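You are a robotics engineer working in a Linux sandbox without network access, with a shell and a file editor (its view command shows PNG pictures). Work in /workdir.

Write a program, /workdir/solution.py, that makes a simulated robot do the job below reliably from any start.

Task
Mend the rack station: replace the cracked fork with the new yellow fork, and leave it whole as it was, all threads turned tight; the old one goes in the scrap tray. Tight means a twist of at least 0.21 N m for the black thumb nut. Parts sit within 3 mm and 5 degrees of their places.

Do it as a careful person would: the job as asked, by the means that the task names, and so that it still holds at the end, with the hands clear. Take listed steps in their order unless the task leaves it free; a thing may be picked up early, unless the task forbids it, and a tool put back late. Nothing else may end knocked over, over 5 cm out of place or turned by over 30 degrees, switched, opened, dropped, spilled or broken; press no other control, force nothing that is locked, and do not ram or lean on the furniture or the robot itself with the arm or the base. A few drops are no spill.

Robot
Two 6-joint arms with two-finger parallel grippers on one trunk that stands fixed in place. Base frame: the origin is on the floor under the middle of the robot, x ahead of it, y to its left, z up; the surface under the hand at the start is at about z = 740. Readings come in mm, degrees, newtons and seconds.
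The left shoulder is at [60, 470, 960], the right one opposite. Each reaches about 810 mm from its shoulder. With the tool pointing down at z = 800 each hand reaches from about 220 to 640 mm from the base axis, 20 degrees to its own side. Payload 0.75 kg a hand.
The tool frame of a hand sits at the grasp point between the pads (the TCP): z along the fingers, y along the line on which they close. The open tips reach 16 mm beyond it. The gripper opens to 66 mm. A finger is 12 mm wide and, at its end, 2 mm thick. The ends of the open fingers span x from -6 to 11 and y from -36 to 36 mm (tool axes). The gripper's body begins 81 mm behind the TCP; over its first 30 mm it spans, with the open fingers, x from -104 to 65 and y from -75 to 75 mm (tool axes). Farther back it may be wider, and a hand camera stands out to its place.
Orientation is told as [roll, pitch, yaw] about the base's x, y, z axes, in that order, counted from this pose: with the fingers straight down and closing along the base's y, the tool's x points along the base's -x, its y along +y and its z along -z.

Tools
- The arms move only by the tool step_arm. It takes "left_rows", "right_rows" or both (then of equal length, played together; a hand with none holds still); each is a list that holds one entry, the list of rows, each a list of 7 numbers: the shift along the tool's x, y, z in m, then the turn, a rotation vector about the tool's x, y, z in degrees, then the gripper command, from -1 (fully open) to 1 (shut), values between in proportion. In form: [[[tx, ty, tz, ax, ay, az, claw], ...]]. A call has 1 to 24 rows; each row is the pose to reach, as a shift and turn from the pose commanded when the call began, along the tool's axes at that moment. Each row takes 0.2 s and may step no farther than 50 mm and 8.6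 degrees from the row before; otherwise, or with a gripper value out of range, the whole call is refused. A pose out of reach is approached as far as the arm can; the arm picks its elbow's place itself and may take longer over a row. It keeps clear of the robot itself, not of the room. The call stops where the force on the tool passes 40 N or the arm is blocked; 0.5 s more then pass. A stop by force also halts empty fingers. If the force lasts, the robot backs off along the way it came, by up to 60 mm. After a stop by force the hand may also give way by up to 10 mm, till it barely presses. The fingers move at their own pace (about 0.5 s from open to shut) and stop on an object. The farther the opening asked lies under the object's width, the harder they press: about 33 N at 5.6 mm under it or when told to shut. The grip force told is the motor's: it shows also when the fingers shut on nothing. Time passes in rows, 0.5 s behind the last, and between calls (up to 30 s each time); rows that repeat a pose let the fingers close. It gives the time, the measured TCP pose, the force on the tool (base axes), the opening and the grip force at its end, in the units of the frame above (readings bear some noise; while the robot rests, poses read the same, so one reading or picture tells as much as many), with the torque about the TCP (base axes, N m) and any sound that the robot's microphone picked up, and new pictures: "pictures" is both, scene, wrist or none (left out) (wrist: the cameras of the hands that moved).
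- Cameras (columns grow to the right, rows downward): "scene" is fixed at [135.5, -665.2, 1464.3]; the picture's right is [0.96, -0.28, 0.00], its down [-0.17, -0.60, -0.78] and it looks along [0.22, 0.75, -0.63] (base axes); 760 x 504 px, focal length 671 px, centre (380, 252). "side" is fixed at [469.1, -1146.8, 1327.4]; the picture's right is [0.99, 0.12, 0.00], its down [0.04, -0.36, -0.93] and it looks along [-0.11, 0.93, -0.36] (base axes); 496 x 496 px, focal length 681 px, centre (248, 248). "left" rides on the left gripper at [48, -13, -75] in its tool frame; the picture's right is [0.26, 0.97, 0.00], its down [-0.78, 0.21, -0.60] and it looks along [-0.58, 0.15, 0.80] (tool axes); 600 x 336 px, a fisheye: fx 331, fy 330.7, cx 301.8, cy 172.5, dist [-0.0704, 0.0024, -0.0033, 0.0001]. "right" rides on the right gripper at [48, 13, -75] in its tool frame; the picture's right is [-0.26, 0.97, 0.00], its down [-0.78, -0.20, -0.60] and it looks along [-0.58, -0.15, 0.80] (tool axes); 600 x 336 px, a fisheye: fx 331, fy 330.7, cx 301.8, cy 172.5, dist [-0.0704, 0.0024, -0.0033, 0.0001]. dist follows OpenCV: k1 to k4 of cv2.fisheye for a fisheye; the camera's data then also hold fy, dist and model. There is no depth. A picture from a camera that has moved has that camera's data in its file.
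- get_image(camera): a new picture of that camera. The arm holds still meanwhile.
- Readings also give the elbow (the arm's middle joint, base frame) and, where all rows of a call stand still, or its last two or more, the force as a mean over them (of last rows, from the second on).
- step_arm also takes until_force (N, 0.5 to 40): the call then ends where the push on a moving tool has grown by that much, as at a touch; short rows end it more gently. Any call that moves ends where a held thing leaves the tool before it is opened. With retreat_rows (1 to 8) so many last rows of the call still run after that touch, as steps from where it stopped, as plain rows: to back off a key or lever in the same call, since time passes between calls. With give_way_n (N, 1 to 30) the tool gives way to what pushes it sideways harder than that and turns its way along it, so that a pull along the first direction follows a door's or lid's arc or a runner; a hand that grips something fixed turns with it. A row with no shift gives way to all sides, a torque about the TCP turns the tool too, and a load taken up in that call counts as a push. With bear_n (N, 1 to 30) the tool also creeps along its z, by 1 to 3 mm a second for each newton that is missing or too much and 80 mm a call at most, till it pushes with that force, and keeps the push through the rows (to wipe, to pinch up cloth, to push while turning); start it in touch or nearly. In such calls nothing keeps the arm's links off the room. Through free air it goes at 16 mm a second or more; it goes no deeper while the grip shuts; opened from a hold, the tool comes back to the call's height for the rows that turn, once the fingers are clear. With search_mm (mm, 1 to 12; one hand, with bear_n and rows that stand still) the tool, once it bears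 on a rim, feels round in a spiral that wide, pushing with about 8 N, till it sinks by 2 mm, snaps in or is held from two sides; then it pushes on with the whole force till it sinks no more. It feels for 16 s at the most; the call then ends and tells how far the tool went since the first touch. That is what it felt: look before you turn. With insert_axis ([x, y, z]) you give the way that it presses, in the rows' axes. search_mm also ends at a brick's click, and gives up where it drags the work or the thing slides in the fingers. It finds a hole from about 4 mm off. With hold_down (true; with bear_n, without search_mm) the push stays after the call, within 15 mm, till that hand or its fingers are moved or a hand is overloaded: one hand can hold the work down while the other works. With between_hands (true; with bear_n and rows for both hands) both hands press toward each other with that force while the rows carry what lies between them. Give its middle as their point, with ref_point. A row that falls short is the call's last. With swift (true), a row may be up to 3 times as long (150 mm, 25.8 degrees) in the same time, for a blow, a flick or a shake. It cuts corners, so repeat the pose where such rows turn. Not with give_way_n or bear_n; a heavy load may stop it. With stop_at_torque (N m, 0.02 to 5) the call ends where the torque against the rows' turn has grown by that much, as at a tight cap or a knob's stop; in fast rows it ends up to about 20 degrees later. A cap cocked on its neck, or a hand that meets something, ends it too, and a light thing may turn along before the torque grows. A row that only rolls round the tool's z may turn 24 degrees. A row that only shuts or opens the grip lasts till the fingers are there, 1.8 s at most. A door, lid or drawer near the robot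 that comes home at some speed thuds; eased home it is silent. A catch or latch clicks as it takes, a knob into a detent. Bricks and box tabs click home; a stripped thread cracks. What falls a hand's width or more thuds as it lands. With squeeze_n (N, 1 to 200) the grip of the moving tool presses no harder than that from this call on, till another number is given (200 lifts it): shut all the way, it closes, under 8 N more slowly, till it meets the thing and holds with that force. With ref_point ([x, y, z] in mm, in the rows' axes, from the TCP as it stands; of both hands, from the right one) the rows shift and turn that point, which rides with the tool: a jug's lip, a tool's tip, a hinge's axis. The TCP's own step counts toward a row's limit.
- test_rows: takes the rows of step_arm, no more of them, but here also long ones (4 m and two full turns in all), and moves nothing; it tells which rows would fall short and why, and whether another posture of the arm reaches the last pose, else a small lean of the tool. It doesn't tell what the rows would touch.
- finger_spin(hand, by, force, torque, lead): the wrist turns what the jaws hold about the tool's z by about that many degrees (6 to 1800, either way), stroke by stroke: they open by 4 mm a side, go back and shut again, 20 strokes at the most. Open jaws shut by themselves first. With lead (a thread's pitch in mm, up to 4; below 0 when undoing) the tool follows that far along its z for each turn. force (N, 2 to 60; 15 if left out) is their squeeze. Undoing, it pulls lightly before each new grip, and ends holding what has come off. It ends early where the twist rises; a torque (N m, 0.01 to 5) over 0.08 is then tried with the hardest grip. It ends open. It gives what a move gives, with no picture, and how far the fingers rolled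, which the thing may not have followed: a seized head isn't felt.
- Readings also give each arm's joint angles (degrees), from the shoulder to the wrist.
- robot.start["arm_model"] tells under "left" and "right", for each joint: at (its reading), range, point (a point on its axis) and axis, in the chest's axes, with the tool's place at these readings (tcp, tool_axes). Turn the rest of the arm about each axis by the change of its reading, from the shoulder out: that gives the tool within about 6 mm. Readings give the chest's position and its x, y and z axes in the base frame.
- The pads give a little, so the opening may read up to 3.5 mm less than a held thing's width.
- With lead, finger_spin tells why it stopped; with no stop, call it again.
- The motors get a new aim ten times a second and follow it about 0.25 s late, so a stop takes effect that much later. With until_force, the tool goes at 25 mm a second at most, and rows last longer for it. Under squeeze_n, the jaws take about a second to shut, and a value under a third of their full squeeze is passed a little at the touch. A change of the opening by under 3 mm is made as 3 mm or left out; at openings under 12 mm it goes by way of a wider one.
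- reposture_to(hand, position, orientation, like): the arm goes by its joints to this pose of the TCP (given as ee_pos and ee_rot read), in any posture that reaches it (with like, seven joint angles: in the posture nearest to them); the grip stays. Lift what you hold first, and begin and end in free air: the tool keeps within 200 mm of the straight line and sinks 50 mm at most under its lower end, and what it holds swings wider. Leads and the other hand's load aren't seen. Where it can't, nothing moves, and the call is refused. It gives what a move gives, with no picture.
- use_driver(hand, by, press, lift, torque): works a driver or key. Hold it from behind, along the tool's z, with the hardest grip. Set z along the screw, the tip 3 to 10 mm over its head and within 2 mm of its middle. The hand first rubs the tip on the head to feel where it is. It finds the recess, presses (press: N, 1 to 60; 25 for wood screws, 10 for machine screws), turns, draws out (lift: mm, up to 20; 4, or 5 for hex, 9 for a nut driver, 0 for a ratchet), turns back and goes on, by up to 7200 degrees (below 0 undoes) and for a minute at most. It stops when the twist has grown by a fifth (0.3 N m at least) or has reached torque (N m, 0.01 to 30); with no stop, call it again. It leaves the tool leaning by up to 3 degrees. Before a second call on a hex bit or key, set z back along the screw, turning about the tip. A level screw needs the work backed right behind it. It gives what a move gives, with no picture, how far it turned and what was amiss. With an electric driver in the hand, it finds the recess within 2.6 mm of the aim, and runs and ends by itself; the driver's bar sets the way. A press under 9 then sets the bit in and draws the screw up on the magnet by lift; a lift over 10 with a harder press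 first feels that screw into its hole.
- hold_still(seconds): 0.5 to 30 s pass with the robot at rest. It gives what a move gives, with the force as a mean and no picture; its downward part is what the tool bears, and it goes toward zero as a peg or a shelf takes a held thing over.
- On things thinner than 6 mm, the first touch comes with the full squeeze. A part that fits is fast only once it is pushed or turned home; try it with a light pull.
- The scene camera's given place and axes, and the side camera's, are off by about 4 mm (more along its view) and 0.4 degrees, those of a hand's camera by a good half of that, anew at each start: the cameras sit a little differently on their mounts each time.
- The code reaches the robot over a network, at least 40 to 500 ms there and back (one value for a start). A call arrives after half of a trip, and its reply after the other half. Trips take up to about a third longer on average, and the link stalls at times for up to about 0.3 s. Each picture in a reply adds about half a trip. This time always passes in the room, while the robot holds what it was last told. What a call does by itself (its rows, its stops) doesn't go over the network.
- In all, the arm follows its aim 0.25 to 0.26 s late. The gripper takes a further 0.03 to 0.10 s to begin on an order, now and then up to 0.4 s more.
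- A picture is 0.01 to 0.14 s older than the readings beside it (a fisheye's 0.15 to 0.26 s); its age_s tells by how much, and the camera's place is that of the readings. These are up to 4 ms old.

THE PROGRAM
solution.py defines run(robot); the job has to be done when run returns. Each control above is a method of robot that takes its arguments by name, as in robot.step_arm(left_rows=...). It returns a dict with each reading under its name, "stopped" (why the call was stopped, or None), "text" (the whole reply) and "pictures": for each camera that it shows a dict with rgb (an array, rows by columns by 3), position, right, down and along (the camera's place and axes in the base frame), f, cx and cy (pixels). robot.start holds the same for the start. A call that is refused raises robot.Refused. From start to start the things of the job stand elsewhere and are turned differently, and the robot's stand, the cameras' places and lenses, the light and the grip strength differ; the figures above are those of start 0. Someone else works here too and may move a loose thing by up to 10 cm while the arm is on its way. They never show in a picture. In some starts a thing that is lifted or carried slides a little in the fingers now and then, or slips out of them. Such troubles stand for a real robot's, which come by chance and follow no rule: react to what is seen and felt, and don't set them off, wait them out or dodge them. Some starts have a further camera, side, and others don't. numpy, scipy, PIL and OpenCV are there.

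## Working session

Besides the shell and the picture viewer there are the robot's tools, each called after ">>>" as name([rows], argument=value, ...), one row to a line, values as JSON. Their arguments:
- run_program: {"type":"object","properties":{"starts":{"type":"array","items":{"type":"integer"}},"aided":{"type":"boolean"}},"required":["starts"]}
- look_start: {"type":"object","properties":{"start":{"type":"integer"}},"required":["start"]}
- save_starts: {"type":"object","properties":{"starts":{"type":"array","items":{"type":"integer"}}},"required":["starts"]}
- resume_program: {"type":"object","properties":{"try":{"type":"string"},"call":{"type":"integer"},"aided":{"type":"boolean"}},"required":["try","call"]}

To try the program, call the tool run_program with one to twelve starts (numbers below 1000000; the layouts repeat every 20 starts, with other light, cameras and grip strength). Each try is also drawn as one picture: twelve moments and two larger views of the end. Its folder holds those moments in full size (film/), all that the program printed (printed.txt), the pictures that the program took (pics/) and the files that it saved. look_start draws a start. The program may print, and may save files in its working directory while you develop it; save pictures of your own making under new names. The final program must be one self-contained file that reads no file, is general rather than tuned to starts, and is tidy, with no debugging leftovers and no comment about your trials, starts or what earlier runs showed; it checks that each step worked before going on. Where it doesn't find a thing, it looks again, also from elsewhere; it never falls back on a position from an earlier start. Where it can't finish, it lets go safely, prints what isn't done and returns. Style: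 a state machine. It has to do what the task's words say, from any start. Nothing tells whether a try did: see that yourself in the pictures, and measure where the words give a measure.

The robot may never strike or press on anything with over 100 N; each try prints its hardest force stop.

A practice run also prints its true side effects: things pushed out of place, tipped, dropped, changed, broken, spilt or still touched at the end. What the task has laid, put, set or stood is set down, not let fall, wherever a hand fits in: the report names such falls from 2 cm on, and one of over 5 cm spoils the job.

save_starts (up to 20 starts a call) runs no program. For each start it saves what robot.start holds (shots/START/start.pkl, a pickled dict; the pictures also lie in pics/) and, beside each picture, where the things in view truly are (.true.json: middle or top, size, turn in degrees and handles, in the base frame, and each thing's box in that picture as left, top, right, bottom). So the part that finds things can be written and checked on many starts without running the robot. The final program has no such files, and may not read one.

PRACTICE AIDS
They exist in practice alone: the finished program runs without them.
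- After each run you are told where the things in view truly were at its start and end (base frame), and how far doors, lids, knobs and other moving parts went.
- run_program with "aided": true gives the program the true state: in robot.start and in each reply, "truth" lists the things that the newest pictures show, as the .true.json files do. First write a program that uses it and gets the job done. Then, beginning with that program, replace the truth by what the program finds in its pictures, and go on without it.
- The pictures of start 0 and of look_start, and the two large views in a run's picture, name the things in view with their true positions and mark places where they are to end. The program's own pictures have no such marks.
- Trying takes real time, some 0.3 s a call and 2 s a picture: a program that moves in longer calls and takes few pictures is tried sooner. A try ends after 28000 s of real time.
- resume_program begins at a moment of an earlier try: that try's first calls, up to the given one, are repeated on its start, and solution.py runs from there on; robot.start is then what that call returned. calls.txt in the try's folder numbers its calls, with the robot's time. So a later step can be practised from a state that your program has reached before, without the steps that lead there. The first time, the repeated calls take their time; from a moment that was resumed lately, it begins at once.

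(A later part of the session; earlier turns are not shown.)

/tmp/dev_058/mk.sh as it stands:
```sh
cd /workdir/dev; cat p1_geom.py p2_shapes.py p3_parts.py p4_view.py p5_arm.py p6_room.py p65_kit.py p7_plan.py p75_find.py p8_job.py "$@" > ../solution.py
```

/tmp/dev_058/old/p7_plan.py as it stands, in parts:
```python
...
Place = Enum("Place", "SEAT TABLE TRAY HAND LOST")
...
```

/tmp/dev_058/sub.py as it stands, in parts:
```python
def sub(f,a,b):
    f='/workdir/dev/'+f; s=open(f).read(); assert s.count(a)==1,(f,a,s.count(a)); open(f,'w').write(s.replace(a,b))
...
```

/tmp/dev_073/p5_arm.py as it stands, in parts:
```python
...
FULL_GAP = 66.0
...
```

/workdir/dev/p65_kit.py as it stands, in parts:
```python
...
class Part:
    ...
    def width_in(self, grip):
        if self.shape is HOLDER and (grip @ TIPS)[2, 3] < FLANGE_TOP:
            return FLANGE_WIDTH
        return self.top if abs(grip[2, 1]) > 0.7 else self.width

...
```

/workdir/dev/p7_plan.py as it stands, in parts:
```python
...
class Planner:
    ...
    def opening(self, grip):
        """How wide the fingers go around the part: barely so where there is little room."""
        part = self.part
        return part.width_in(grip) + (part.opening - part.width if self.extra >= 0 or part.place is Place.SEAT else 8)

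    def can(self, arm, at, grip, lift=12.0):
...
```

```bash
cd /workdir && cat dev/sub.py && cat dev/p1_geom.py dev/p5_arm.py dev/p6_room.py
```

```text
def sub(f,a,b):
    f='/workdir/dev/'+f; s=open(f).read(); assert s.count(a)==1,(f,a,s.count(a)); open(f,'w').write(s.replace(a,b))
def cut(f,a,b,new):
    f='/workdir/dev/'+f; s=open(f).read(); assert s.count(a)==1,(f,a,s.count(a)); i=s.index(a); j=s.index(b,i) if b else len(s); open(f,'w').write(s[:i]+new+s[j:])
"""Mends the rack station: the cracked fork goes into the scrap tray, and the yellow fork takes its place.

The holder, both thumb nuts, the clamp bar and the cracked fork come off in turn. The yellow fork goes on, the rest goes
back, and the nuts are turned tight. Things are found by fitting their shapes to the edges in the pictures; the same
fits tell where a hand truly is. Before each move the program chooses anew from where all parts are, so a part that has
fallen or been moved is looked for and then fetched like any other.
"""

from dataclasses import dataclass
from enum import Enum
from itertools import chain, islice, product

import cv2
import numpy as np
from scipy.ndimage import maximum_filter1d
from scipy.optimize import linprog
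from scipy.spatial import ConvexHull
from scipy.spatial.transform import Rotation

# --------------------------------------------------------------------------
# Poses (4 x 4, millimetres and degrees)
# --------------------------------------------------------------------------

DOWN = np.diag([-1.0, 1.0, -1.0])
UP = np.array([0.0, 0.0, 1.0])


def unit(v):
    return v / (np.linalg.norm(v, axis=-1, keepdims=True) + 1e-12)


def turn(vector):
    return Rotation.from_rotvec(np.array(vector, float), degrees=True).as_matrix()


def turn_of(matrix):
    return Rotation.from_matrix(matrix[:3, :3]).as_rotvec(degrees=True)


def pose(place=(0, 0, 0), matrix=None):
    result = np.eye(4)
    result[:3, 3] = place
    if matrix is not None:
        result[:3, :3] = matrix
    return result


def upright(x, y, z, yaw=0.0):
    return pose((x, y, z), turn((0, 0, yaw)))


def raised(a, height):
    return pose((0, 0, height)) @ a


def rolled(angle):
    return pose(matrix=turn((0, 0, angle)))


def tipped(angle):
    return pose(matrix=turn((0, angle, 0)))


def inv(a):
    return pose(-a[:3, :3].T @ a[:3, 3], a[:3, :3].T)


def carry(a, points):
    return np.asarray(points, float) @ a[:3, :3].T + a[:3, 3]


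def nudge(a, step):
    """The pose shifted by step[:3] and turned about its own origin by step[3:]."""
    return pose(a[:3, 3] + step[:3], turn(step[3:]) @ a[:3, :3])


def between(a, b):
    """The step that nudges pose a into pose b."""
    return np.r_[b[:3, 3] - a[:3, 3], turn_of(b[:3, :3] @ a[:3, :3].T)]


def yaw_of(a):
    return float(np.degrees(np.arctan2(a[1, 0] - a[0, 1], a[0, 0] + a[1, 1])))


def wrap(angle, period=360.0):
    return (angle + period / 2) % period - period / 2


def spread(*sigmas):
    return np.diag(np.square(np.array(sigmas, float)))


def turned_doubt(doubt, frame):
    turned = np.kron(np.eye(2), frame[:3, :3])
    return turned @ doubt @ turned.T


# --------------------------------------------------------------------------
# The arms
# --------------------------------------------------------------------------

TOOL_LENGTH = 199.75
FULL_REACH = 604.5
WRIST_REACH = 601.0
FULL_GAP = 66.0
PLAY = np.array([0.32, 0.8, 0.42, 0.09, 0.17, 0.36])
SAG = np.array([0.0, -0.03, -0.8, -0.1, 0.35, 0.0])
STRETCH_SAG = np.array([0.0, -0.36, 0.58, 0.0, -0.3, 0.0])
JOINT_MARGIN = np.array([5.0, 5.0, 5.0, 5.0, 5.0, 9.0])
LEAST_WRIST_BEND = 11.0
SOFT_LANDING = (8, 15, 15, 12, 9, 6, 4, 3, 2, 1.5, 1, 0.5, 0.2, 0, 0)
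TIPS = pose((0, 0, 13))
WANDER = np.array([1.0, 1.0, 1.0, 0.4, 0.4, 0.4])
MOUNT_DOUBT = spread(2, 2, 2.5, 0.25, 0.25, 0.25)


class Chain:
    """An arm's six joints."""

    def __init__(self, model, chest):
        used = [k for k, axis in enumerate(model["axis"]) if any(axis)]
        self.used = used
        self.rest = np.array(model["at"], float)[used]
        self.limits = np.array(model["range"], float)[used]
        self.limits[4, 0] = LEAST_WRIST_BEND
        self.axes = unit(np.array(model["axis"], float)[used] @ chest[:3, :3].T)
        self.points = carry(chest, np.array(model["point"], float)[used])
        u, _, v = np.linalg.svd(np.array(model["tool_axes"], float).T)
        self.tool = chest @ pose(model["tcp"], u @ v)
        self.shoulder = self.points[1]
        self.clockwise = np.sign(self.axes[5] @ self.tool[:3, 2])

    def forward(self, joints):
        """The tool's pose, and how it is nudged by a degree of each joint."""
        link = np.eye(4)
        axes, points = [], []
        for axis, point, swing in zip(self.axes, self.points, turn(self.axes * (joints - self.rest)[:, None])):
            axes.append(link[:3, :3] @ axis)
            points.append(carry(link, point))
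            link = link @ pose(point - swing @ point, swing)
        tool = link @ self.tool
        return tool, np.r_[np.radians(1) * np.cross(axes, tool[:3, 3] - points).T, np.array(axes).T]

    def seed(self, target):
        """Joint angles in the usual posture, with the shoulder and the wrist turned toward the target."""
        joints = self.rest.copy()
        before, after = self.tool[:2, 3] - self.shoulder[:2], target[:2, 3] - self.shoulder[:2]
        joints[0] += np.sign(self.axes[0][2]) * wrap(np.degrees(np.arctan2(*after[::-1]) - np.arctan2(*before[::-1])))
        joints[5] += self.clockwise * yaw_of(inv(self.forward(joints)[0]) @ target)
        return joints

    def solve(self, target, joints):
        joints = np.array(joints, float)
        wrist = target[:3, 3] - TOOL_LENGTH * target[:3, 2] - self.shoulder
        target = pose(-unit(wrist) * max(np.linalg.norm(wrist) - FULL_REACH, 0)) @ target
        for _ in range(40):
            tool, jacobian = self.forward(joints)
            miss = between(tool, target)
            if np.abs(miss).max() < 0.003:
                break
            step = np.linalg.solve(jacobian.T @ jacobian + 1e-5 * np.eye(6), jacobian.T @ miss)
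            joints += step * min(1, 15 / np.abs(step).max())
            joints[2] = max(joints[2], 14.0)
        return joints

    def stretch(self, tool):
        return np.linalg.norm(tool[:3, 3] - TOOL_LENGTH * tool[:3, 2] - self.shoulder)


class Arm:
    """One arm. Poses given to it are true ones; it allows for its own misreading and its joints' friction."""

    def __init__(self, robot, side):
        self.robot, self.side = robot, side
        start = robot.start
        u, _, v = np.linalg.svd(np.array(start["chest axes"], float).T)
        self.chain = Chain(start["arm_model"][side], pose(start["chest position"], u @ v))
        self.absorb(start)
        self.aim = self.read.copy()
        self.claw = -1.0
        self.sag = SAG.copy()
        self.lead = np.zeros(6)
        self.bias = np.zeros(18)
        self.bias_doubt = spread(1.5, 1, 1, 2.5, 2.5, 2, 10, 10, 3, 1, 1, 1.5, *WANDER)
        self.last_seen = self.read.copy()
        view = View(start["pictures"][side])
        self.mount = inv(locate(view, fingers(self.gap), inv(view.told) @ self.read, MOUNT_DOUBT).at)

    def absorb(self, reply):
        def value(name):
            return reply[f"{self.side}_{name}"]

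        self.read = pose(value("ee_pos"), Rotation.from_euler("xyz", value("ee_rot"), degrees=True).as_matrix() @ DOWN)
        self.joints = self.chain.solve(self.read, np.array(value("joint angles"), float)[self.chain.used])
        self.gap, self.torque = value("finger_gap"), np.array(value("torque"), float)

    # What the arm reads against where it is.

    def bias_map(self, joints):
        return np.c_[self.chain.forward(joints)[1], np.eye(6), np.eye(6)]

    @property
    def tool(self):
        return nudge(self.read, self.bias_map(self.joints) @ self.bias)

    @property
    def camera(self):
        return self.tool @ self.mount

    def as_read(self, target):
        read, joints = target, self.chain.seed(target)
        for _ in range(3):
            joints = self.chain.solve(read, joints)
            read = nudge(target, -self.bias_map(joints) @ self.bias)
        return read

    def wander(self):
        """Lets the local part of the misreading fade with the way travelled."""
        step = between(self.last_seen, self.read)
        kept = np.exp(-(1.0 + np.linalg.norm(step[:3]) + np.linalg.norm(step[3:])) / 150)
        fade = np.r_[np.ones(12), np.full(6, kept)]
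        self.bias *= fade
        self.bias_doubt *= np.outer(fade, fade)
        self.bias_doubt[12:, 12:] += (1 - kept ** 2) * spread(*WANDER)
        self.last_seen = self.read.copy()

    def tool_doubt(self):
        mapping = self.bias_map(self.joints)
        return mapping @ self.bias_doubt @ mapping.T

    def learn(self, tool, doubt):
        """Takes in that the tool is at this pose, which leaves this doubt."""
        mapping = self.bias_map(self.joints)
        before = self.tool_doubt()
        gain = self.bias_doubt @ mapping.T @ np.linalg.inv(before)
        self.bias = self.bias + gain @ (between(self.read, tool) - mapping @ self.bias)
        self.bias_doubt = self.bias_doubt - gain @ (before - doubt) @ gain.T

    # Seeing.

    def look(self):
        view = View(self.robot.get_image(camera=self.side)["pictures"][self.side])
        view.blockers = seen_from(self.mount, fingers(self.gap))
        self.wander()
        return view

    def sight(self, view, group, at, doubt=np.zeros((6, 6)), others=(), least=0.5):
        """Finds a group near the pose at, and learns from that where the tool is. Gives its pose and the fit."""
        tool, own = self.tool, self.tool_doubt()
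        back = inv(self.camera)
        turned = np.kron(np.eye(2), back[:3, :3])
        lever = np.eye(6)
        lever[:3, 3:] = np.radians(1) * np.cross(np.eye(3), at[:3, 3] - tool[:3, 3]).T
        moved = -turned @ lever
        prior = moved @ own @ moved.T + turned @ doubt @ turned.T
        fit = locate(view, group, back @ at, prior, seen_from(self.camera, others))
        if fit.score < least:
            return None, fit
        known = np.linalg.inv(prior)
        at = nudge(at, doubt @ turned.T @ known @ between(back @ at, fit.at))
        gain = own @ moved.T @ known
        self.learn(at @ inv(self.mount @ fit.at), own - gain @ (prior - fit.doubt) @ gain.T)
        return at, fit

    # Moving.

    def within_reach(self, target, lift=0.0):
        """The target, leant about the fingertips as little as lets the arm reach it and a lift above it."""
        high = raised(target, lift)
        spare = WRIST_REACH + self.chain.stretch(high) - self.chain.stretch(self.as_read(high))
        axis = unit(np.cross(target[:3, 3] - self.chain.shoulder, UP))
        for lean in np.arange(0, 45, 0.5):
            leant = nudge(target @ TIPS, np.r_[0, 0, 0, lean * axis]) @ inv(TIPS)
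            if self.chain.stretch(raised(leant, lift)) <= spare:
                break
        return leant

    def joints_at(self, read):
        joints = self.chain.solve(read, self.chain.seed(read))
        joints[5] = wrap(joints[5])
        return joints

    def reaches(self, target, lift):
        """Whether the target and a lift above it lie within the arm's length and its joints' ranges."""
        if self.chain.stretch(raised(target, lift)) > WRIST_REACH + 25:
            return False
        read = self.as_read(raised(target, lift))
        joints = self.joints_at(read)
        low, high = self.chain.limits.T + JOINT_MARGIN * np.array([[1], [-1]])
        return self.chain.stretch(read) <= WRIST_REACH + 1 and bool(np.all((joints > low) & (joints < high)))

    def send(self, aims, **options):
        """Plays commanded poses as rows."""
        rows = []
        for aim in aims:
            step = inv(self.aim) @ aim
            rows.append([*map(float, step[:3, 3] / 1000), *map(float, turn_of(step)), float(self.claw)])
        reply = self.robot.step_arm(**{f"{self.side}_rows": [rows]}, **options)
        self.absorb(reply)
        self.aim = self.read if reply["stopped"] or "out of reach" in reply["text"] else aims[-1]
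        return reply

    def play_joints(self, path):
        """Plays commanded joint angles, in as many rows and calls as they need."""
        aims, last = [], self.aim
        for joints in path:
            step = between(last, self.chain.forward(joints)[0])
            count = int(max(np.linalg.norm(step[:3]) / 48, np.linalg.norm(step[3:]) / 8.2)) + 1
            aims += [nudge(last, step * (k + 1) / count) for k in range(count)]
            last = aims[-1]
        for k in range(0, len(aims), 24):
            reply = self.send(aims[k:k + 24])
            if self.aim is self.read:
                break
        return reply

    def follow(self, way, free=True, fade=1.0):
        """Goes through these joint angles, each joint led by its friction's play; free moves teach the sag."""
        begin, path = self.joints, []
        for before, joints in zip([begin, *way], way):
            self.lead = np.clip(fade * self.lead + (joints - before) / 0.1, -1, 1)
            path.append(joints + self.sag + STRETCH_SAG / np.sin(np.radians(joints[2] / 2)) + self.lead * PLAY)
        reply = self.play_joints(path)
        if free and not reply["stopped"]:
            short = way[-1] - self.joints
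            self.sag += 0.5 * short / max(1.0, np.abs(short).max() / 1.5)
        return reply

    def course(self, begin, end, pace):
        """Read poses on the straight way, with the wrist turning the way that its range allows, and staying bent."""
        first, last = self.joints_at(begin), self.joints_at(end)
        twist = self.chain.clockwise * (last[5] - first[5])
        step = between(begin, end @ rolled(-twist))
        count = int(max(np.linalg.norm(step[:3]) / pace, np.linalg.norm(step[3:] + twist * end[:3, 2]) / 7)) + 1
        shares = [*np.arange(1, count) / count, 1 - 0.4 / count, 1 - 0.1 / count, 1, 1]
        if abs(last[3] - first[3]) > 45:
            return [pose(begin[:3, 3] + share * step[:3], self.chain.forward(first + share * (last - first))[0][:3, :3])
                    for share in shares]
        return [nudge(begin, step * share) @ rolled(twist * share) for share in shares]

    def way_through(self, reads):
        way = [self.joints]
        for read in reads:
            way.append(self.chain.solve(read, way[-1]))
        return way[1:]

    def go(self, target, pace=30.0, free=True, wiggle=0.0):
        """Goes straight to the target by pace a row, the wrist circling by wiggle degrees on the way."""
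        way = self.way_through(self.course(self.read, self.as_read(self.within_reach(target)), pace))
        for k in range(len(way) - 3):
            way[k] = way[k] + wiggle * np.array([0, 0, 0, np.cos(1.1 * k), np.sin(1.1 * k), 2 * np.sin(0.7 * k)])
        return self.follow(way, free)

    def settle(self, target, flat, height):
        """Lands on the target anew until it is met within flat and height, which widen try by try. Tells if it is."""
        goal = self.as_read(target)
        for slack in (1, 1, 1.2, 1.4, 1.7, 2.0, 2.3, 2.6):
            miss = between(self.read, goal) / slack
            if np.linalg.norm(miss[:2]) <= flat and abs(miss[2]) <= height and np.abs(miss[3:]).max() <= flat:
                return True
            if self.follow(self.way_through(raised(goal, rise) for rise in SOFT_LANDING), fade=0.8)["stopped"]:
                break
        return False

    @property
    def twist(self):
        """Where the wrist stands in its range, clockwise from above."""
        return self.chain.clockwise * self.joints[5]

    def roll(self, angle, pace=23.0, rest=0, **options):
        """Turns the wrist alone, clockwise from above for angles above zero, and rests for so many rows."""
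        count = int(abs(angle) / pace) + 1
        aims = [self.aim @ rolled(angle * (k + 1) / count) for k in range(count)]
        reply = self.send(aims + aims[-1:] * rest, **options)
        if reply["stopped"]:
            self.follow([self.joints], free=False)
        return reply

    @property
    def resistance(self):
        """The torque against a clockwise turn of the wrist."""
        return -self.torque @ self.read[:3, 2]

    def fingers_to(self, gap, **options):
        self.claw = 1 - 2 * gap / FULL_GAP
        return self.send([self.aim] * 2, **options)


def hand_at(x, y, z, yaw, lean=0.0):
    """The tool pointing down, its fingers swung by lean away from its camera's side."""
    return upright(x, y, z, yaw) @ tipped(-lean) @ pose(matrix=DOWN)


def pinch_at(x, y, z, yaw, lean=0.0):
    """The same, with the middle of the fingertips at that place."""
    return hand_at(x, y, z, yaw, lean) @ pose((-3.5, 0, -14))


def drawn_up(tool, height):
    """The tool moved upward along the faces of its fingers."""
    return pose(height * unit(UP - tool[2, 1] * tool[:3, 1])) @ tool


# --------------------------------------------------------------------------
# The room that is left on the table
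# --------------------------------------------------------------------------

CELL = 2.0
CELLS = grid(0, 900, -700, 700, CELL).reshape(450, 700, 3)
STAND_FRONT, STAND_TOP, STAND_BERTH = 180.0, 837.0, 66.0
CLUTTER_HEIGHT, CLUTTER_SLOPE = 45.0, 1.4
UNSEEN_GROUND = np.full(CELLS.shape[:2], TABLE_Z + 200, np.float32)


def cells(points):
    index = np.round((points[..., :2] - CELLS[0, 0, :2]) / CELL).astype(int)
    return np.clip(index, 0, np.array(CELLS.shape[:2]) - 1)


def widened(image, margin):
    size = 2 * int(round(margin / CELL)) + 1
    return cv2.dilate(image, cv2.getStructuringElement(cv2.MORPH_ELLIPSE, (size, size)))


def tops(things):
    """The height of the things over each cell, zero where there are none."""
    heights = np.zeros(CELLS.shape[:2], np.float32)
    hulls = [carry(at, hull) for shape, at in things for hull in shape.hulls]
    for hull in sorted(hulls, key=lambda hull: hull[:, 2].max()):
        cv2.fillConvexPoly(heights, cv2.convexHull(cells(hull)[:, ::-1].astype(np.int32)), float(hull[:, 2].max()))
    return heights


def bare_vote(view, camera, things):
    """For each cell: 1 where it shows as the plain top that the things stand on, -1 where not, 0 where it is hidden."""
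    local = carry(inv(camera), CELLS)
    pixels = view.project(local)
    shown = view.inside(pixels) & (local[..., 2] > 0)
    shown[shown] = np.isinf(trace(seen_from(camera, things) + view.blockers, unit(local[shown]))[0])
    plain = shown & (sample(np.linalg.norm(np.dstack(view.gradients(1.5)), axis=2) / (view.light + 30), pixels) < 1.2)
    taken = tops(things)
    seeds = plain & (widened(taken, 45) > 0) & (widened(taken, 15) == 0)
    if seeds.sum() < 200:
        return np.zeros(shown.shape)
    colours = sample(cv2.GaussianBlur(view.planes, (0, 0), 1.5), pixels)
    usual = np.median(colours[seeds], axis=0)
    plain &= np.all(np.abs(colours - usual) < usual[0] * np.array([0.35, 0.09, 0.07]), axis=2)
    return shown * (2.0 * joined(plain, seeds) - 1)


def joined(region, seeds):
    """The pieces of the region that hold a fair share of the seeds."""
    labels = cv2.connectedComponents(cv2.erode(region.astype(np.uint8), np.ones((3, 3))), connectivity=4)[1]
    votes = np.bincount(labels[seeds], minlength=labels.max() + 1)
    votes[0] = 0
    return widened((votes[labels] > 0.04 * seeds.sum()).astype(np.uint8), 4) > 0


def ground_heights(sights, things, station, leaflet):
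    """Heights to keep above: the table where it is bare, the leaflet behind the station, clutter elsewhere."""
    votes = np.array([bare_vote(view, camera, things) for view, camera in sights])
    under = widened(tops(things), 24) > 0
    bare = joined(under | (votes.max(0) > 0) & (votes.sum(0) >= 0), under)
    pieces, sizes = cv2.connectedComponentsWithStats((~bare).astype(np.uint8))[1:3]
    bare |= sizes[pieces, cv2.CC_STAT_AREA] < 150
    inward = CELL * cv2.distanceTransform((~bare).astype(np.uint8), cv2.DIST_L2, 5)
    behind = carry(inv(station), CELLS)[..., 0] > 40
    heights = TABLE_Z + ~bare * np.minimum(6 + CLUTTER_SLOPE * inward, np.where(behind, LEAFLET_HEIGHT, CLUTTER_HEIGHT))
    if leaflet is not None:
        depth, side, _ = np.moveaxis(carry(inv(leaflet), CELLS), 2, 0)
        face = np.clip((depth + 4) * LEAFLET_HEIGHT / LEAFLET_RIDGE, 0, LEAFLET_HEIGHT)
        heights = np.maximum(heights, TABLE_Z + face * (np.abs(side) < LEAFLET_SIDE + 14))
    heights[CELLS[..., 0] < STAND_FRONT] = STAND_TOP
    return heights.astype(np.float32)


def sheet(x0, x1, y0, y1, z, step):
    x, y = np.meshgrid(*(np.linspace(a, b, int((b - a) / step) + 2) for a, b in ((x0, x1), (y0, y1))))
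    return np.c_[x.ravel(), y.ravel(), np.full(x.size, z)]


HAND_BODY = np.r_[sheet(-33, 33, -78, 78, -78, 14), sheet(40, 68, -28, 28, -72, 14), sheet(-126, -45, -28, 28, -83, 14)]
FINGER = np.concatenate([sheet(np.interp(-z, (-16, 16, 67), (-3, -12, -31)), np.interp(-z, (-16, 16, 67), (10, 15, 26)),
                               0, np.interp(-z, (-16, 16, 67), (2, 15, 33)), z, 7)
                         for z in (16, 8, 0, -8, -16, -26, -36, -50, -67)])


def finger_points(gap):
    points = FINGER + (0, gap / 2, 0)
    return np.r_[points, points * (1, -1, 1)]


class Relief:
    """The heights of everything on the table, to test hands and their loads against."""

    def __init__(self, ground, things):
        self.heights = {0: np.maximum(ground, tops(things))}

    def room(self, points, margin):
        """How far the points stay above everything within the margin around them."""
        if margin not in self.heights:
            self.heights[margin] = widened(self.heights[0], margin)
        index = cells(points)
        return float(np.min(points[:, 2] - self.heights[margin][index[:, 0], index[:, 1]]))

    def admits(self, tool, gap, extra=0):
        """Whether a hand fits in at this pose, with some extra margin for its body."""
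        return ((extra < 0 or tool[0, 3] > STAND_FRONT + STAND_BERTH)
                and self.room(carry(tool, HAND_BODY), 8 + extra) > 6 + extra / 2
                and self.room(carry(tool, finger_points(gap)), 4 if extra >= 0 else 2) > min(extra, 0))
```

```bash
cd /workdir && cat dev/p3_parts.py; cat dev/xdrop.py; cat dev/slips.py
```

```text
def finger_shapes(side):
    """A finger's blade and knuckle; the blade's tip lies at y = 0."""
    def at(x, y, z):
        return np.array([x, side * y, z])

    front = [at(8.7, 0, 14.9), at(8.7, 1.7, 14.9), at(14.9, 15.4, -16), at(21.3, 26.5, -46)]
    back = [at(-1.2, 0, 14.9), at(-12.2, 3.0, -16), at(-23.0, 6.0, -46)]
    blade = Shape(1.5)
    blade.solid(front + back + [at(-1.2, 1.7, 14.9), at(25.7, 8, -67), at(25.7, 33, -67), at(-30.6, 8, -67),
                                at(-30.6, 33, -67)], BLACK)
    for a, b in [(back[0], front[0]), *zip(front, front[1:]), *zip(back, back[1:])]:
        blade.edge(a, b, 0.3)
    knuckle = Shape(1.0)
    knuckle.round(12.0, 12.0, 3.0, 25.5, BLACK, rims=())
    return blade, knuckle


FINGERS = {side: finger_shapes(side) for side in (-1, 1)}


def fingers(gap):
    """The fingers in the tool's frame."""
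    group = []
    for side, (blade, knuckle) in FINGERS.items():
        group.append((blade, pose((0, side * gap / 2, 0))))
        group.append((knuckle, pose((16.3, side * gap / 2, -52.8), turn((-90 * side, 0, 0)))))
    return group


# The station's frame: origin on the table under the block's middle, the fork reaching out along -x.
BLOCK_TOP = 70.0
BAR_SEAT = 84.0
NUT_SEAT = 96.0
STUD_TOP = 110.5
PIN_TOP = 80.0
STUD_Y = 48.0
PIN_Y = 14.0
SLOT_X = -60.0
HOLDER_SEAT = 28.0
FLANGE_TOP, FLANGE_WIDTH = 55.0, 44.5
TRAY_FLOOR = 4.0
LEAFLET_RIDGE, LEAFLET_SIDE, LEAFLET_HEIGHT = 134.0, 210.0, 265.0
TABLE_Z = 740.0


def base_shape():
    shape = Shape()
    shape.box(-29.8, 29.8, -84.8, 84.8, 0, 6.2, BLACK)
    shape.box(-24.6, 24.6, -65.6, 65.6, 6.2, BLOCK_TOP, WHITE)
    label = [(-24.7, -60.3, 38.7), (-24.7, -25.8, 38.7), (-24.7, -25.8, 55.3), (-24.7, -60.3, 55.3)]
    shape.solid(label + [(x + 0.02, y, z) for x, y, z in label], BLACK)
    for a, b in zip(label, label[1:] + label[:1]):
        shape.edge(a, b)
    for side in (-1, 1):
        shape.round(3.9, 3.9, BLOCK_TOP, STUD_TOP, STEEL, (0, side * STUD_Y))
        shape.round(3.0, 3.0, BLOCK_TOP, PIN_TOP, STEEL, (0, side * PIN_Y))
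    return shape


def fork_shape(look):
    """Origin on the underside, between the two holes."""
    shape = Shape()
    shape.box(-23.8, 22, -28, 28, 0, 14, look)
    for side in (-1, 1):
        arc = [(SLOT_X + 18.5 * np.cos(a), side * 18.5 * np.sin(a)) for a in np.radians(np.linspace(0, 90, 7))]
        prong = [(-73, side * 18.5), (-82, side * 21.6), (-82, side * 26), (-76.2, side * 28)]
        for z in (0, 10):
            shape.outline(arc + prong + [(-23.8, side * 28)], z, closed=False)
        shape.prism([arc[-1], *prong, (SLOT_X, side * 28)], 0, 10, look, edges=False)
        for a, b in zip(arc[::2], arc[2::2]):
            shape.prism([a, b, (b[0], side * 28), (-23.8, side * 28), (-23.8, a[1])], 0, 10, look, edges=False)
        for z in (-0.06, 14):
            shape.spot(3.2, z, (0, side * PIN_Y), DARK_STEEL)
    return shape


def bar_shape():
    """Origin under the middle; the bar lies along y."""
    shape = Shape()
    shape.box(-12, 12, -62, 62, 0, 12, STEEL)
    for side in (-1, 1):
        shape.spot(4.8, 12, (0, side * STUD_Y), BLACK)
    return shape


def nut_shape():
    """Origin under the hub."""
    shape = Shape(1.5)
    shape.round(8.05, 8.05, 0, 7.1, BLACK, rims=(0,))
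    shape.round(14.7, 14.7, 7.1, 19, BLACK)
    return shape


def holder_shape():
    """Origin under the nose; the flanges' flats face along x."""
    shape = Shape()
    rim = np.clip(ring(23.2, 0, count=24), (-21.1, -24, 0), (21.1, 24, 0))
    for z0, z1 in ((37.2, 40.0), (51.8, FLANGE_TOP)):
        shape.solid(np.r_[rim + (0, 0, z0), rim + (0, 0, z1)], BEIGE)
        for z in (z0, z1):
            shape.circle(23.2, z, keep=lambda points: np.abs(points[:, 0]) < 20.5)
            for x in (-21.1, 21.1):
                shape.edge((x, -10, z), (x, 10, z), density=2)
    shape.round(15.4, 15.4, 0, 4.2, BLACK, rims=(0,))
    shape.prism([(y, x) for x, y, _ in ring(19.75, 0, count=6)], 4.2, 20.4, BLACK)
    shape.round(15.5, 15.5, 20.4, 37.2, DARK_STEEL, rims=())
    shape.round(18, 18, 40, 51.8, DARK_STEEL, rims=())
    shape.round(16, 8.7, FLANGE_TOP, 103.7, OLIVE)
    shape.round(7.95, 7.95, 103.7, 108.1, BLACK, rims=(1,))
    shape.round(4.1, 4.1, 108.1, 117.2, BLACK, rims=())
    shape.round(4.1, 6.1, 117.2, 119.8, BLACK, rims=())
    shape.round(6.1, 6.1, 119.8, 121.9, BLACK)
    shape.round(6.1, 3.7, 121.9, 125, BLACK, rims=(1,))
    return shape


def tray_shape():
    """Origin under the middle; the long sides lie along x."""
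    shape = Shape(4.0)
    shape.box(-88, 88, -58, 58, 0, TRAY_FLOOR, RED, edges=False)
    for side in (-1, 1):
        shape.box(-90, 90, side * 57, side * 60, 0, 25, RED, edges=False)
        shape.box(side * 87, side * 90, -60, 60, 0, 25, RED, edges=False)
        for z in (0, 25):
            shape.edge((-90, side * 60, z), (90, side * 60, z), 8)
            shape.edge((side * 90, -60, z), (side * 90, 60, z), 8)
    return shape


def leaflet_shape():
    """A tent of card. Origin under the middle of the foot of its face, which leans back along x."""
    shape = Shape(8.0)
    sides = (-LEAFLET_SIDE, LEAFLET_SIDE)
    face = [(0, y, 0) for y in sides] + [(LEAFLET_RIDGE, y, LEAFLET_HEIGHT) for y in sides[::-1]]
    shape.solid(face + [(193, y, 0) for y in sides], PAPER)
    for a, b in zip(face, face[1:] + face[:1]):
        shape.edge(a, b)
    return shape


BASE = base_shape()
LEAFLET = leaflet_shape()
TRAY = tray_shape()
OLD_FORK = fork_shape(OCHRE)
NEW_FORK = fork_shape(YELLOW)
BAR = bar_shape()
NUT = nut_shape()
HOLDER = holder_shape()


# drop hook: opens the fingers for a moment after some way travelled with a load
DROP=dict(left=None,move=None,done=0,rng=None)
def arm_drop(J,chance=1.0,span=(15,260),most=99,only=None):
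    rng=np.random.default_rng(int(abs(REC.start['left_ee_pos'][0]*1000+REC.start['right_ft_force'][0]*10))+SEED)
    @_patch(Arm,'send')
    def _(old,arm,aims,**k):
        m=J.move
        if not(m and m.arm is arm and m.part.place is Place.HAND and arm.claw>.9): return old(arm,aims,**k)
        if DROP['move'] is not m:
            DROP['move']=m; ok=DROP['done']<most and rng.random()<chance and (only is None or _nm(J,m.part.shape) in only)
            DROP['left']=rng.uniform(*span) if ok else None
        if DROP['left'] is None: return old(arm,aims,**k)
        way=np.cumsum([np.linalg.norm(a[:3,3]-b[:3,3]) for a,b in zip([arm.aim]+aims,aims)]); i=int(np.searchsorted(way,DROP['left'])); DROP['left']-=way[-1]
        if i>=len(aims): return old(arm,aims,**k)
        i=min(i,17); DROP['left']=None; DROP['done']+=1; aims=aims[:i+3]; aims=aims+[aims[-1]]*(i+7-len(aims)); rows=[]
        say('  DROP',m.part.name,'at',(inv(J.station)@arm.tool@inv(arm.aim)@aims[i]@J.held)[:3,3].astype(int))
        for j,aim in enumerate(aims):
            st=inv(arm.aim)@aim; rows.append([*map(float,st[:3,3]/1000),*map(float,turn_of(st)),1-2*min(arm.gap+14,66)/66 if i<=j<i+4 else 1.0])
        r=REC.step_arm(**{arm.side+'_rows':[rows]}); arm.absorb(r)
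        if not r['stopped']:
            r=REC.step_arm(**{arm.side+'_rows':[[[0,0,0,0,0,0,1.]]*2]}); arm.absorb(r); arm.read=aims[-1]
        arm.aim=arm.read
        return r
import pickle,glob,numpy as np,sys
for d in sorted(glob.glob('/workdir/runs/0[3-9]*')):
    if d[-12:].split('/')[-1][:3] in('036','037','038','039','041','042','043') or d.split('/')[-1][:3]<(sys.argv[1] if len(sys.argv)>1 else '0'): continue
    try: L=pickle.load(open(d+'/log.pkl','rb'))
    except: continue
    for i,e in enumerate(L):
        if e and e[2].get('stopped') and 'left the tool' in e[2]['stopped']:
            s='left' if 'left_rows' in e[1] else 'right'; j=i-1
            while L[j][0]!='step_arm': j-=1
            a,b=L[j][2],e[2]
            if not a.get('truth'): continue
            t=min([t for t in a['truth'] if any(w in t['name'] for w in('thumb','fork','holder','bar')) and 'scrap' not in t['name']],key=lambda t:np.linalg.norm(np.array(t['centre'])-a[s+'_ee_pos']))
            off=np.array(t['centre'])-a[s+'_ee_pos']; exp=np.array(b[s+'_ee_pos'])+off; o=[]
            for r in (b,L[i+1][2],L[i+3][2]):
                c=[u for u in r['truth'] if u['name']==t['name'] and not any(u['centre']==v.get('centre') for v in a['truth'] if v is not t)]
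                o+=[((np.array(u['centre'])-exp).astype(int).tolist(),u['tilt']) for u in c]
            print(d.split('/')[-1],i,t['name'][-9:],'z',int(exp[2]),'yaw',b[s+'_ee_rot'][2],'row',b['stopped'][15:17],'/',len(e[1][s+'_rows'][0]),'gap',b[s+'_finger_gap'],o)
```

```bash
cd /workdir && python - <<'E'
import sys; sys.path.insert(0,'dev')
from sub import *
sub('p7_plan.py','''        return part.width_in(grip) + (part.opening - part.width if self.extra >= 0 or part.place is Place.SEAT else 8)
''','''        play = part.opening - part.width if self.extra >= 0 or part.place is Place.SEAT else 8
        return min(part.width_in(grip) + play, FULL_GAP)
''')
E
sh dev/mk.sh rec.py
```

```text
(no output)
```

>>> run_program(starts=[0,2,6], aided=true)

```text
start 0: the program ran to its end; ended at 1381 s after 496 calls; force stops 0; side effects: none; picture: runs/076_start0/film.png
truly, at the start (base frame, mm): yellow fork middle [335.0, 98.0, 747.0], turned 46.0 degrees; clamp bar middle [455.0, -10.0, 830.0], turned -90.0 degrees; empty tool holder middle [395.0, -10.0, 831.0], turned -90.0 degrees; black thumb nut middle [455.0, 38.0, 845.0], turned -90.0 degrees; black thumb nut middle [455.0, -58.0, 845.0], turned -90.0 degrees; cracked fork middle [425.0, -10.0, 817.0], turned -90.0 degrees; fork scrap top [440.0, -210.0, 744.0], turned -90.0 degrees; scrap tray middle [440.0, -210.0, 752.0], turned -90.0 degrees; flange disc middle [355.0, -380.0, 744.0], turned -90.0 degrees; long sanding strip middle [460.0, -380.0, 763.0], turned 0.0 degrees; rack station leaflet middle [637.0, -10.0, 873.0], turned -90.0 degrees; long sanding strip middle [460.0, -418.0, 763.0], turned 0.0 degrees
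truly, at the end (base frame, mm): yellow fork middle [333.0, 95.0, 747.0], turned 49.0 degrees; clamp bar middle [455.0, -10.0, 830.0], turned -90.0 degrees; empty tool holder middle [291.0, 260.0, 802.0], turned 78.0 degrees; black thumb nut middle [455.0, 38.0, 845.0], turned -90.0 degrees; black thumb nut middle [455.0, -58.0, 845.0], turned -90.0 degrees; cracked fork middle [425.0, -10.0, 817.0], turned -90.0 degrees; fork scrap top [440.0, -210.0, 744.0], turned -90.0 degrees; flange disc middle [355.0, -380.0, 744.0], turned -90.0 degrees; flange disc middle [355.0, -470.0, 744.0], turned -90.0 degrees; long sanding strip middle [460.0, -380.0, 763.0], turned 0.0 degrees; long sanding strip middle [460.0, -418.0, 763.0], turned 0.0 degrees; scrap tray middle [440.0, -210.0, 752.0], turned -90.0 degrees; slotted hub middle [345.0, -560.0, 758.0], turned -90.0 degrees; long sanding strip middle [460.0, -456.0, 763.0], turned 0.0 degrees; long sanding strip middle [460.0, -494.0, 763.0], turned 0.0 degrees; long strip rack middle [460.0, -475.0, 747.0], turned -90.0 degrees

start 2: the program ran to its end; ended at 978 s after 429 calls; force stops 0; side effects: fork holder is still touched; picture: runs/076_start2/film.png
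truly, at the start (base frame, mm): yellow fork middle [291.0, -58.0, 747.0], turned -166.0 degrees; clamp bar middle [455.0, 40.0, 830.0], turned -90.0 degrees; empty tool holder middle [395.0, 40.0, 831.0], turned -90.0 degrees; black thumb nut middle [455.0, 88.0, 845.0], turned -90.0 degrees; black thumb nut middle [455.0, -8.0, 845.0], turned -90.0 degrees; cracked fork middle [425.0, 40.0, 817.0], turned -90.0 degrees; fork scrap top [440.0, -160.0, 744.0], turned -90.0 degrees; rack station leaflet middle [638.0, 57.0, 873.0], turned -90.0 degrees; scrap tray middle [440.0, -160.0, 752.0], turned -90.0 degrees; flange disc middle [355.0, -330.0, 744.0], turned -90.0 degrees; long sanding strip middle [460.0, -330.0, 763.0], turned 0.0 degrees
truly, at the end (base frame, mm): yellow fork middle [291.0, -58.0, 747.0], turned -166.0 degrees; clamp bar middle [278.0, 170.0, 746.0], turned -104.0 degrees; empty tool holder middle [353.0, 128.0, 773.0], turned -159.0 degrees; black thumb nut middle [410.0, 220.0, 749.0], turned -28.0 degrees; black thumb nut middle [305.0, -167.0, 749.0], turned 41.0 degrees; cracked fork middle [436.0, -160.0, 751.0], turned -89.0 degrees; fork scrap top [440.0, -160.0, 744.0], turned -90.0 degrees; rack station leaflet middle [638.0, 57.0, 873.0], turned -90.0 degrees; flange disc middle [355.0, -330.0, 744.0], turned -90.0 degrees; scrap tray middle [440.0, -160.0, 752.0], turned -90.0 degrees; flange disc middle [355.0, -420.0, 744.0], turned -90.0 degrees; slotted hub middle [345.0, -510.0, 758.0], turned -90.0 degrees; long sanding strip middle [460.0, -330.0, 763.0], turned 0.0 degrees; long sanding strip middle [460.0, -368.0, 763.0], turned 0.0 degrees; long sanding strip middle [460.0, -406.0, 763.0], turned 0.0 degrees;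 long sanding strip middle [460.0, -444.0, 763.0], turned 0.0 degrees

start 6: the program ran to its end; ended at 3433 s after 693 calls; force stops 0; side effects: fork holder is still touched; picture: runs/076_start6/film.png
truly, at the start (base frame, mm): yellow fork middle [417.0, 292.0, 747.0], turned -12.0 degrees; clamp bar middle [455.0, 90.0, 830.0], turned -90.0 degrees; empty tool holder middle [395.0, 90.0, 831.0], turned -90.0 degrees; black thumb nut middle [455.0, 138.0, 845.0], turned -90.0 degrees; black thumb nut middle [455.0, 42.0, 845.0], turned -90.0 degrees; cracked fork middle [425.0, 90.0, 817.0], turned -90.0 degrees; fork scrap top [440.0, -110.0, 744.0], turned -90.0 degrees; rack station leaflet middle [637.0, 90.0, 873.0], turned -90.0 degrees; scrap tray middle [440.0, -110.0, 752.0], turned -90.0 degrees; flange disc middle [355.0, -280.0, 744.0], turned -90.0 degrees; long sanding strip middle [460.0, -280.0, 763.0], turned 0.0 degrees; long sanding strip middle [460.0, -318.0, 763.0], turned 0.0 degrees
truly, at the end (base frame, mm): yellow fork middle [417.0, 292.0, 747.0], turned -12.0 degrees; clamp bar middle [455.0, 90.0, 830.0], turned -90.0 degrees; empty tool holder middle [204.0, 32.0, 728.0], turned -149.0 degrees; black thumb nut middle [455.0, 138.0, 845.0], turned -90.0 degrees; black thumb nut middle [455.0, 42.0, 845.0], turned -90.0 degrees; cracked fork middle [425.0, 90.0, 817.0], turned -90.0 degrees; fork scrap top [440.0, -110.0, 744.0], turned -90.0 degrees; scrap tray middle [440.0, -110.0, 752.0], turned -90.0 degrees; long sanding strip middle [460.0, -280.0, 763.0], turned 0.0 degrees; long sanding strip middle [460.0, -318.0, 763.0], turned 0.0 degrees; rack station leaflet middle [637.0, 90.0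, 873.0], turned -90.0 degrees; flange disc middle [355.0, -280.0, 744.0], turned -90.0 degrees; long sanding strip middle [460.0, -356.0, 763.0], turned 0.0 degrees; long strip rack middle [460.0, -375.0, 747.0], turned -90.0 degrees; long sanding strip middle [460.0, -394.0, 763.0], turned 0.0 degrees; flange disc middle [355.0, -370.0, 744.0], turned -90.0 degrees
```

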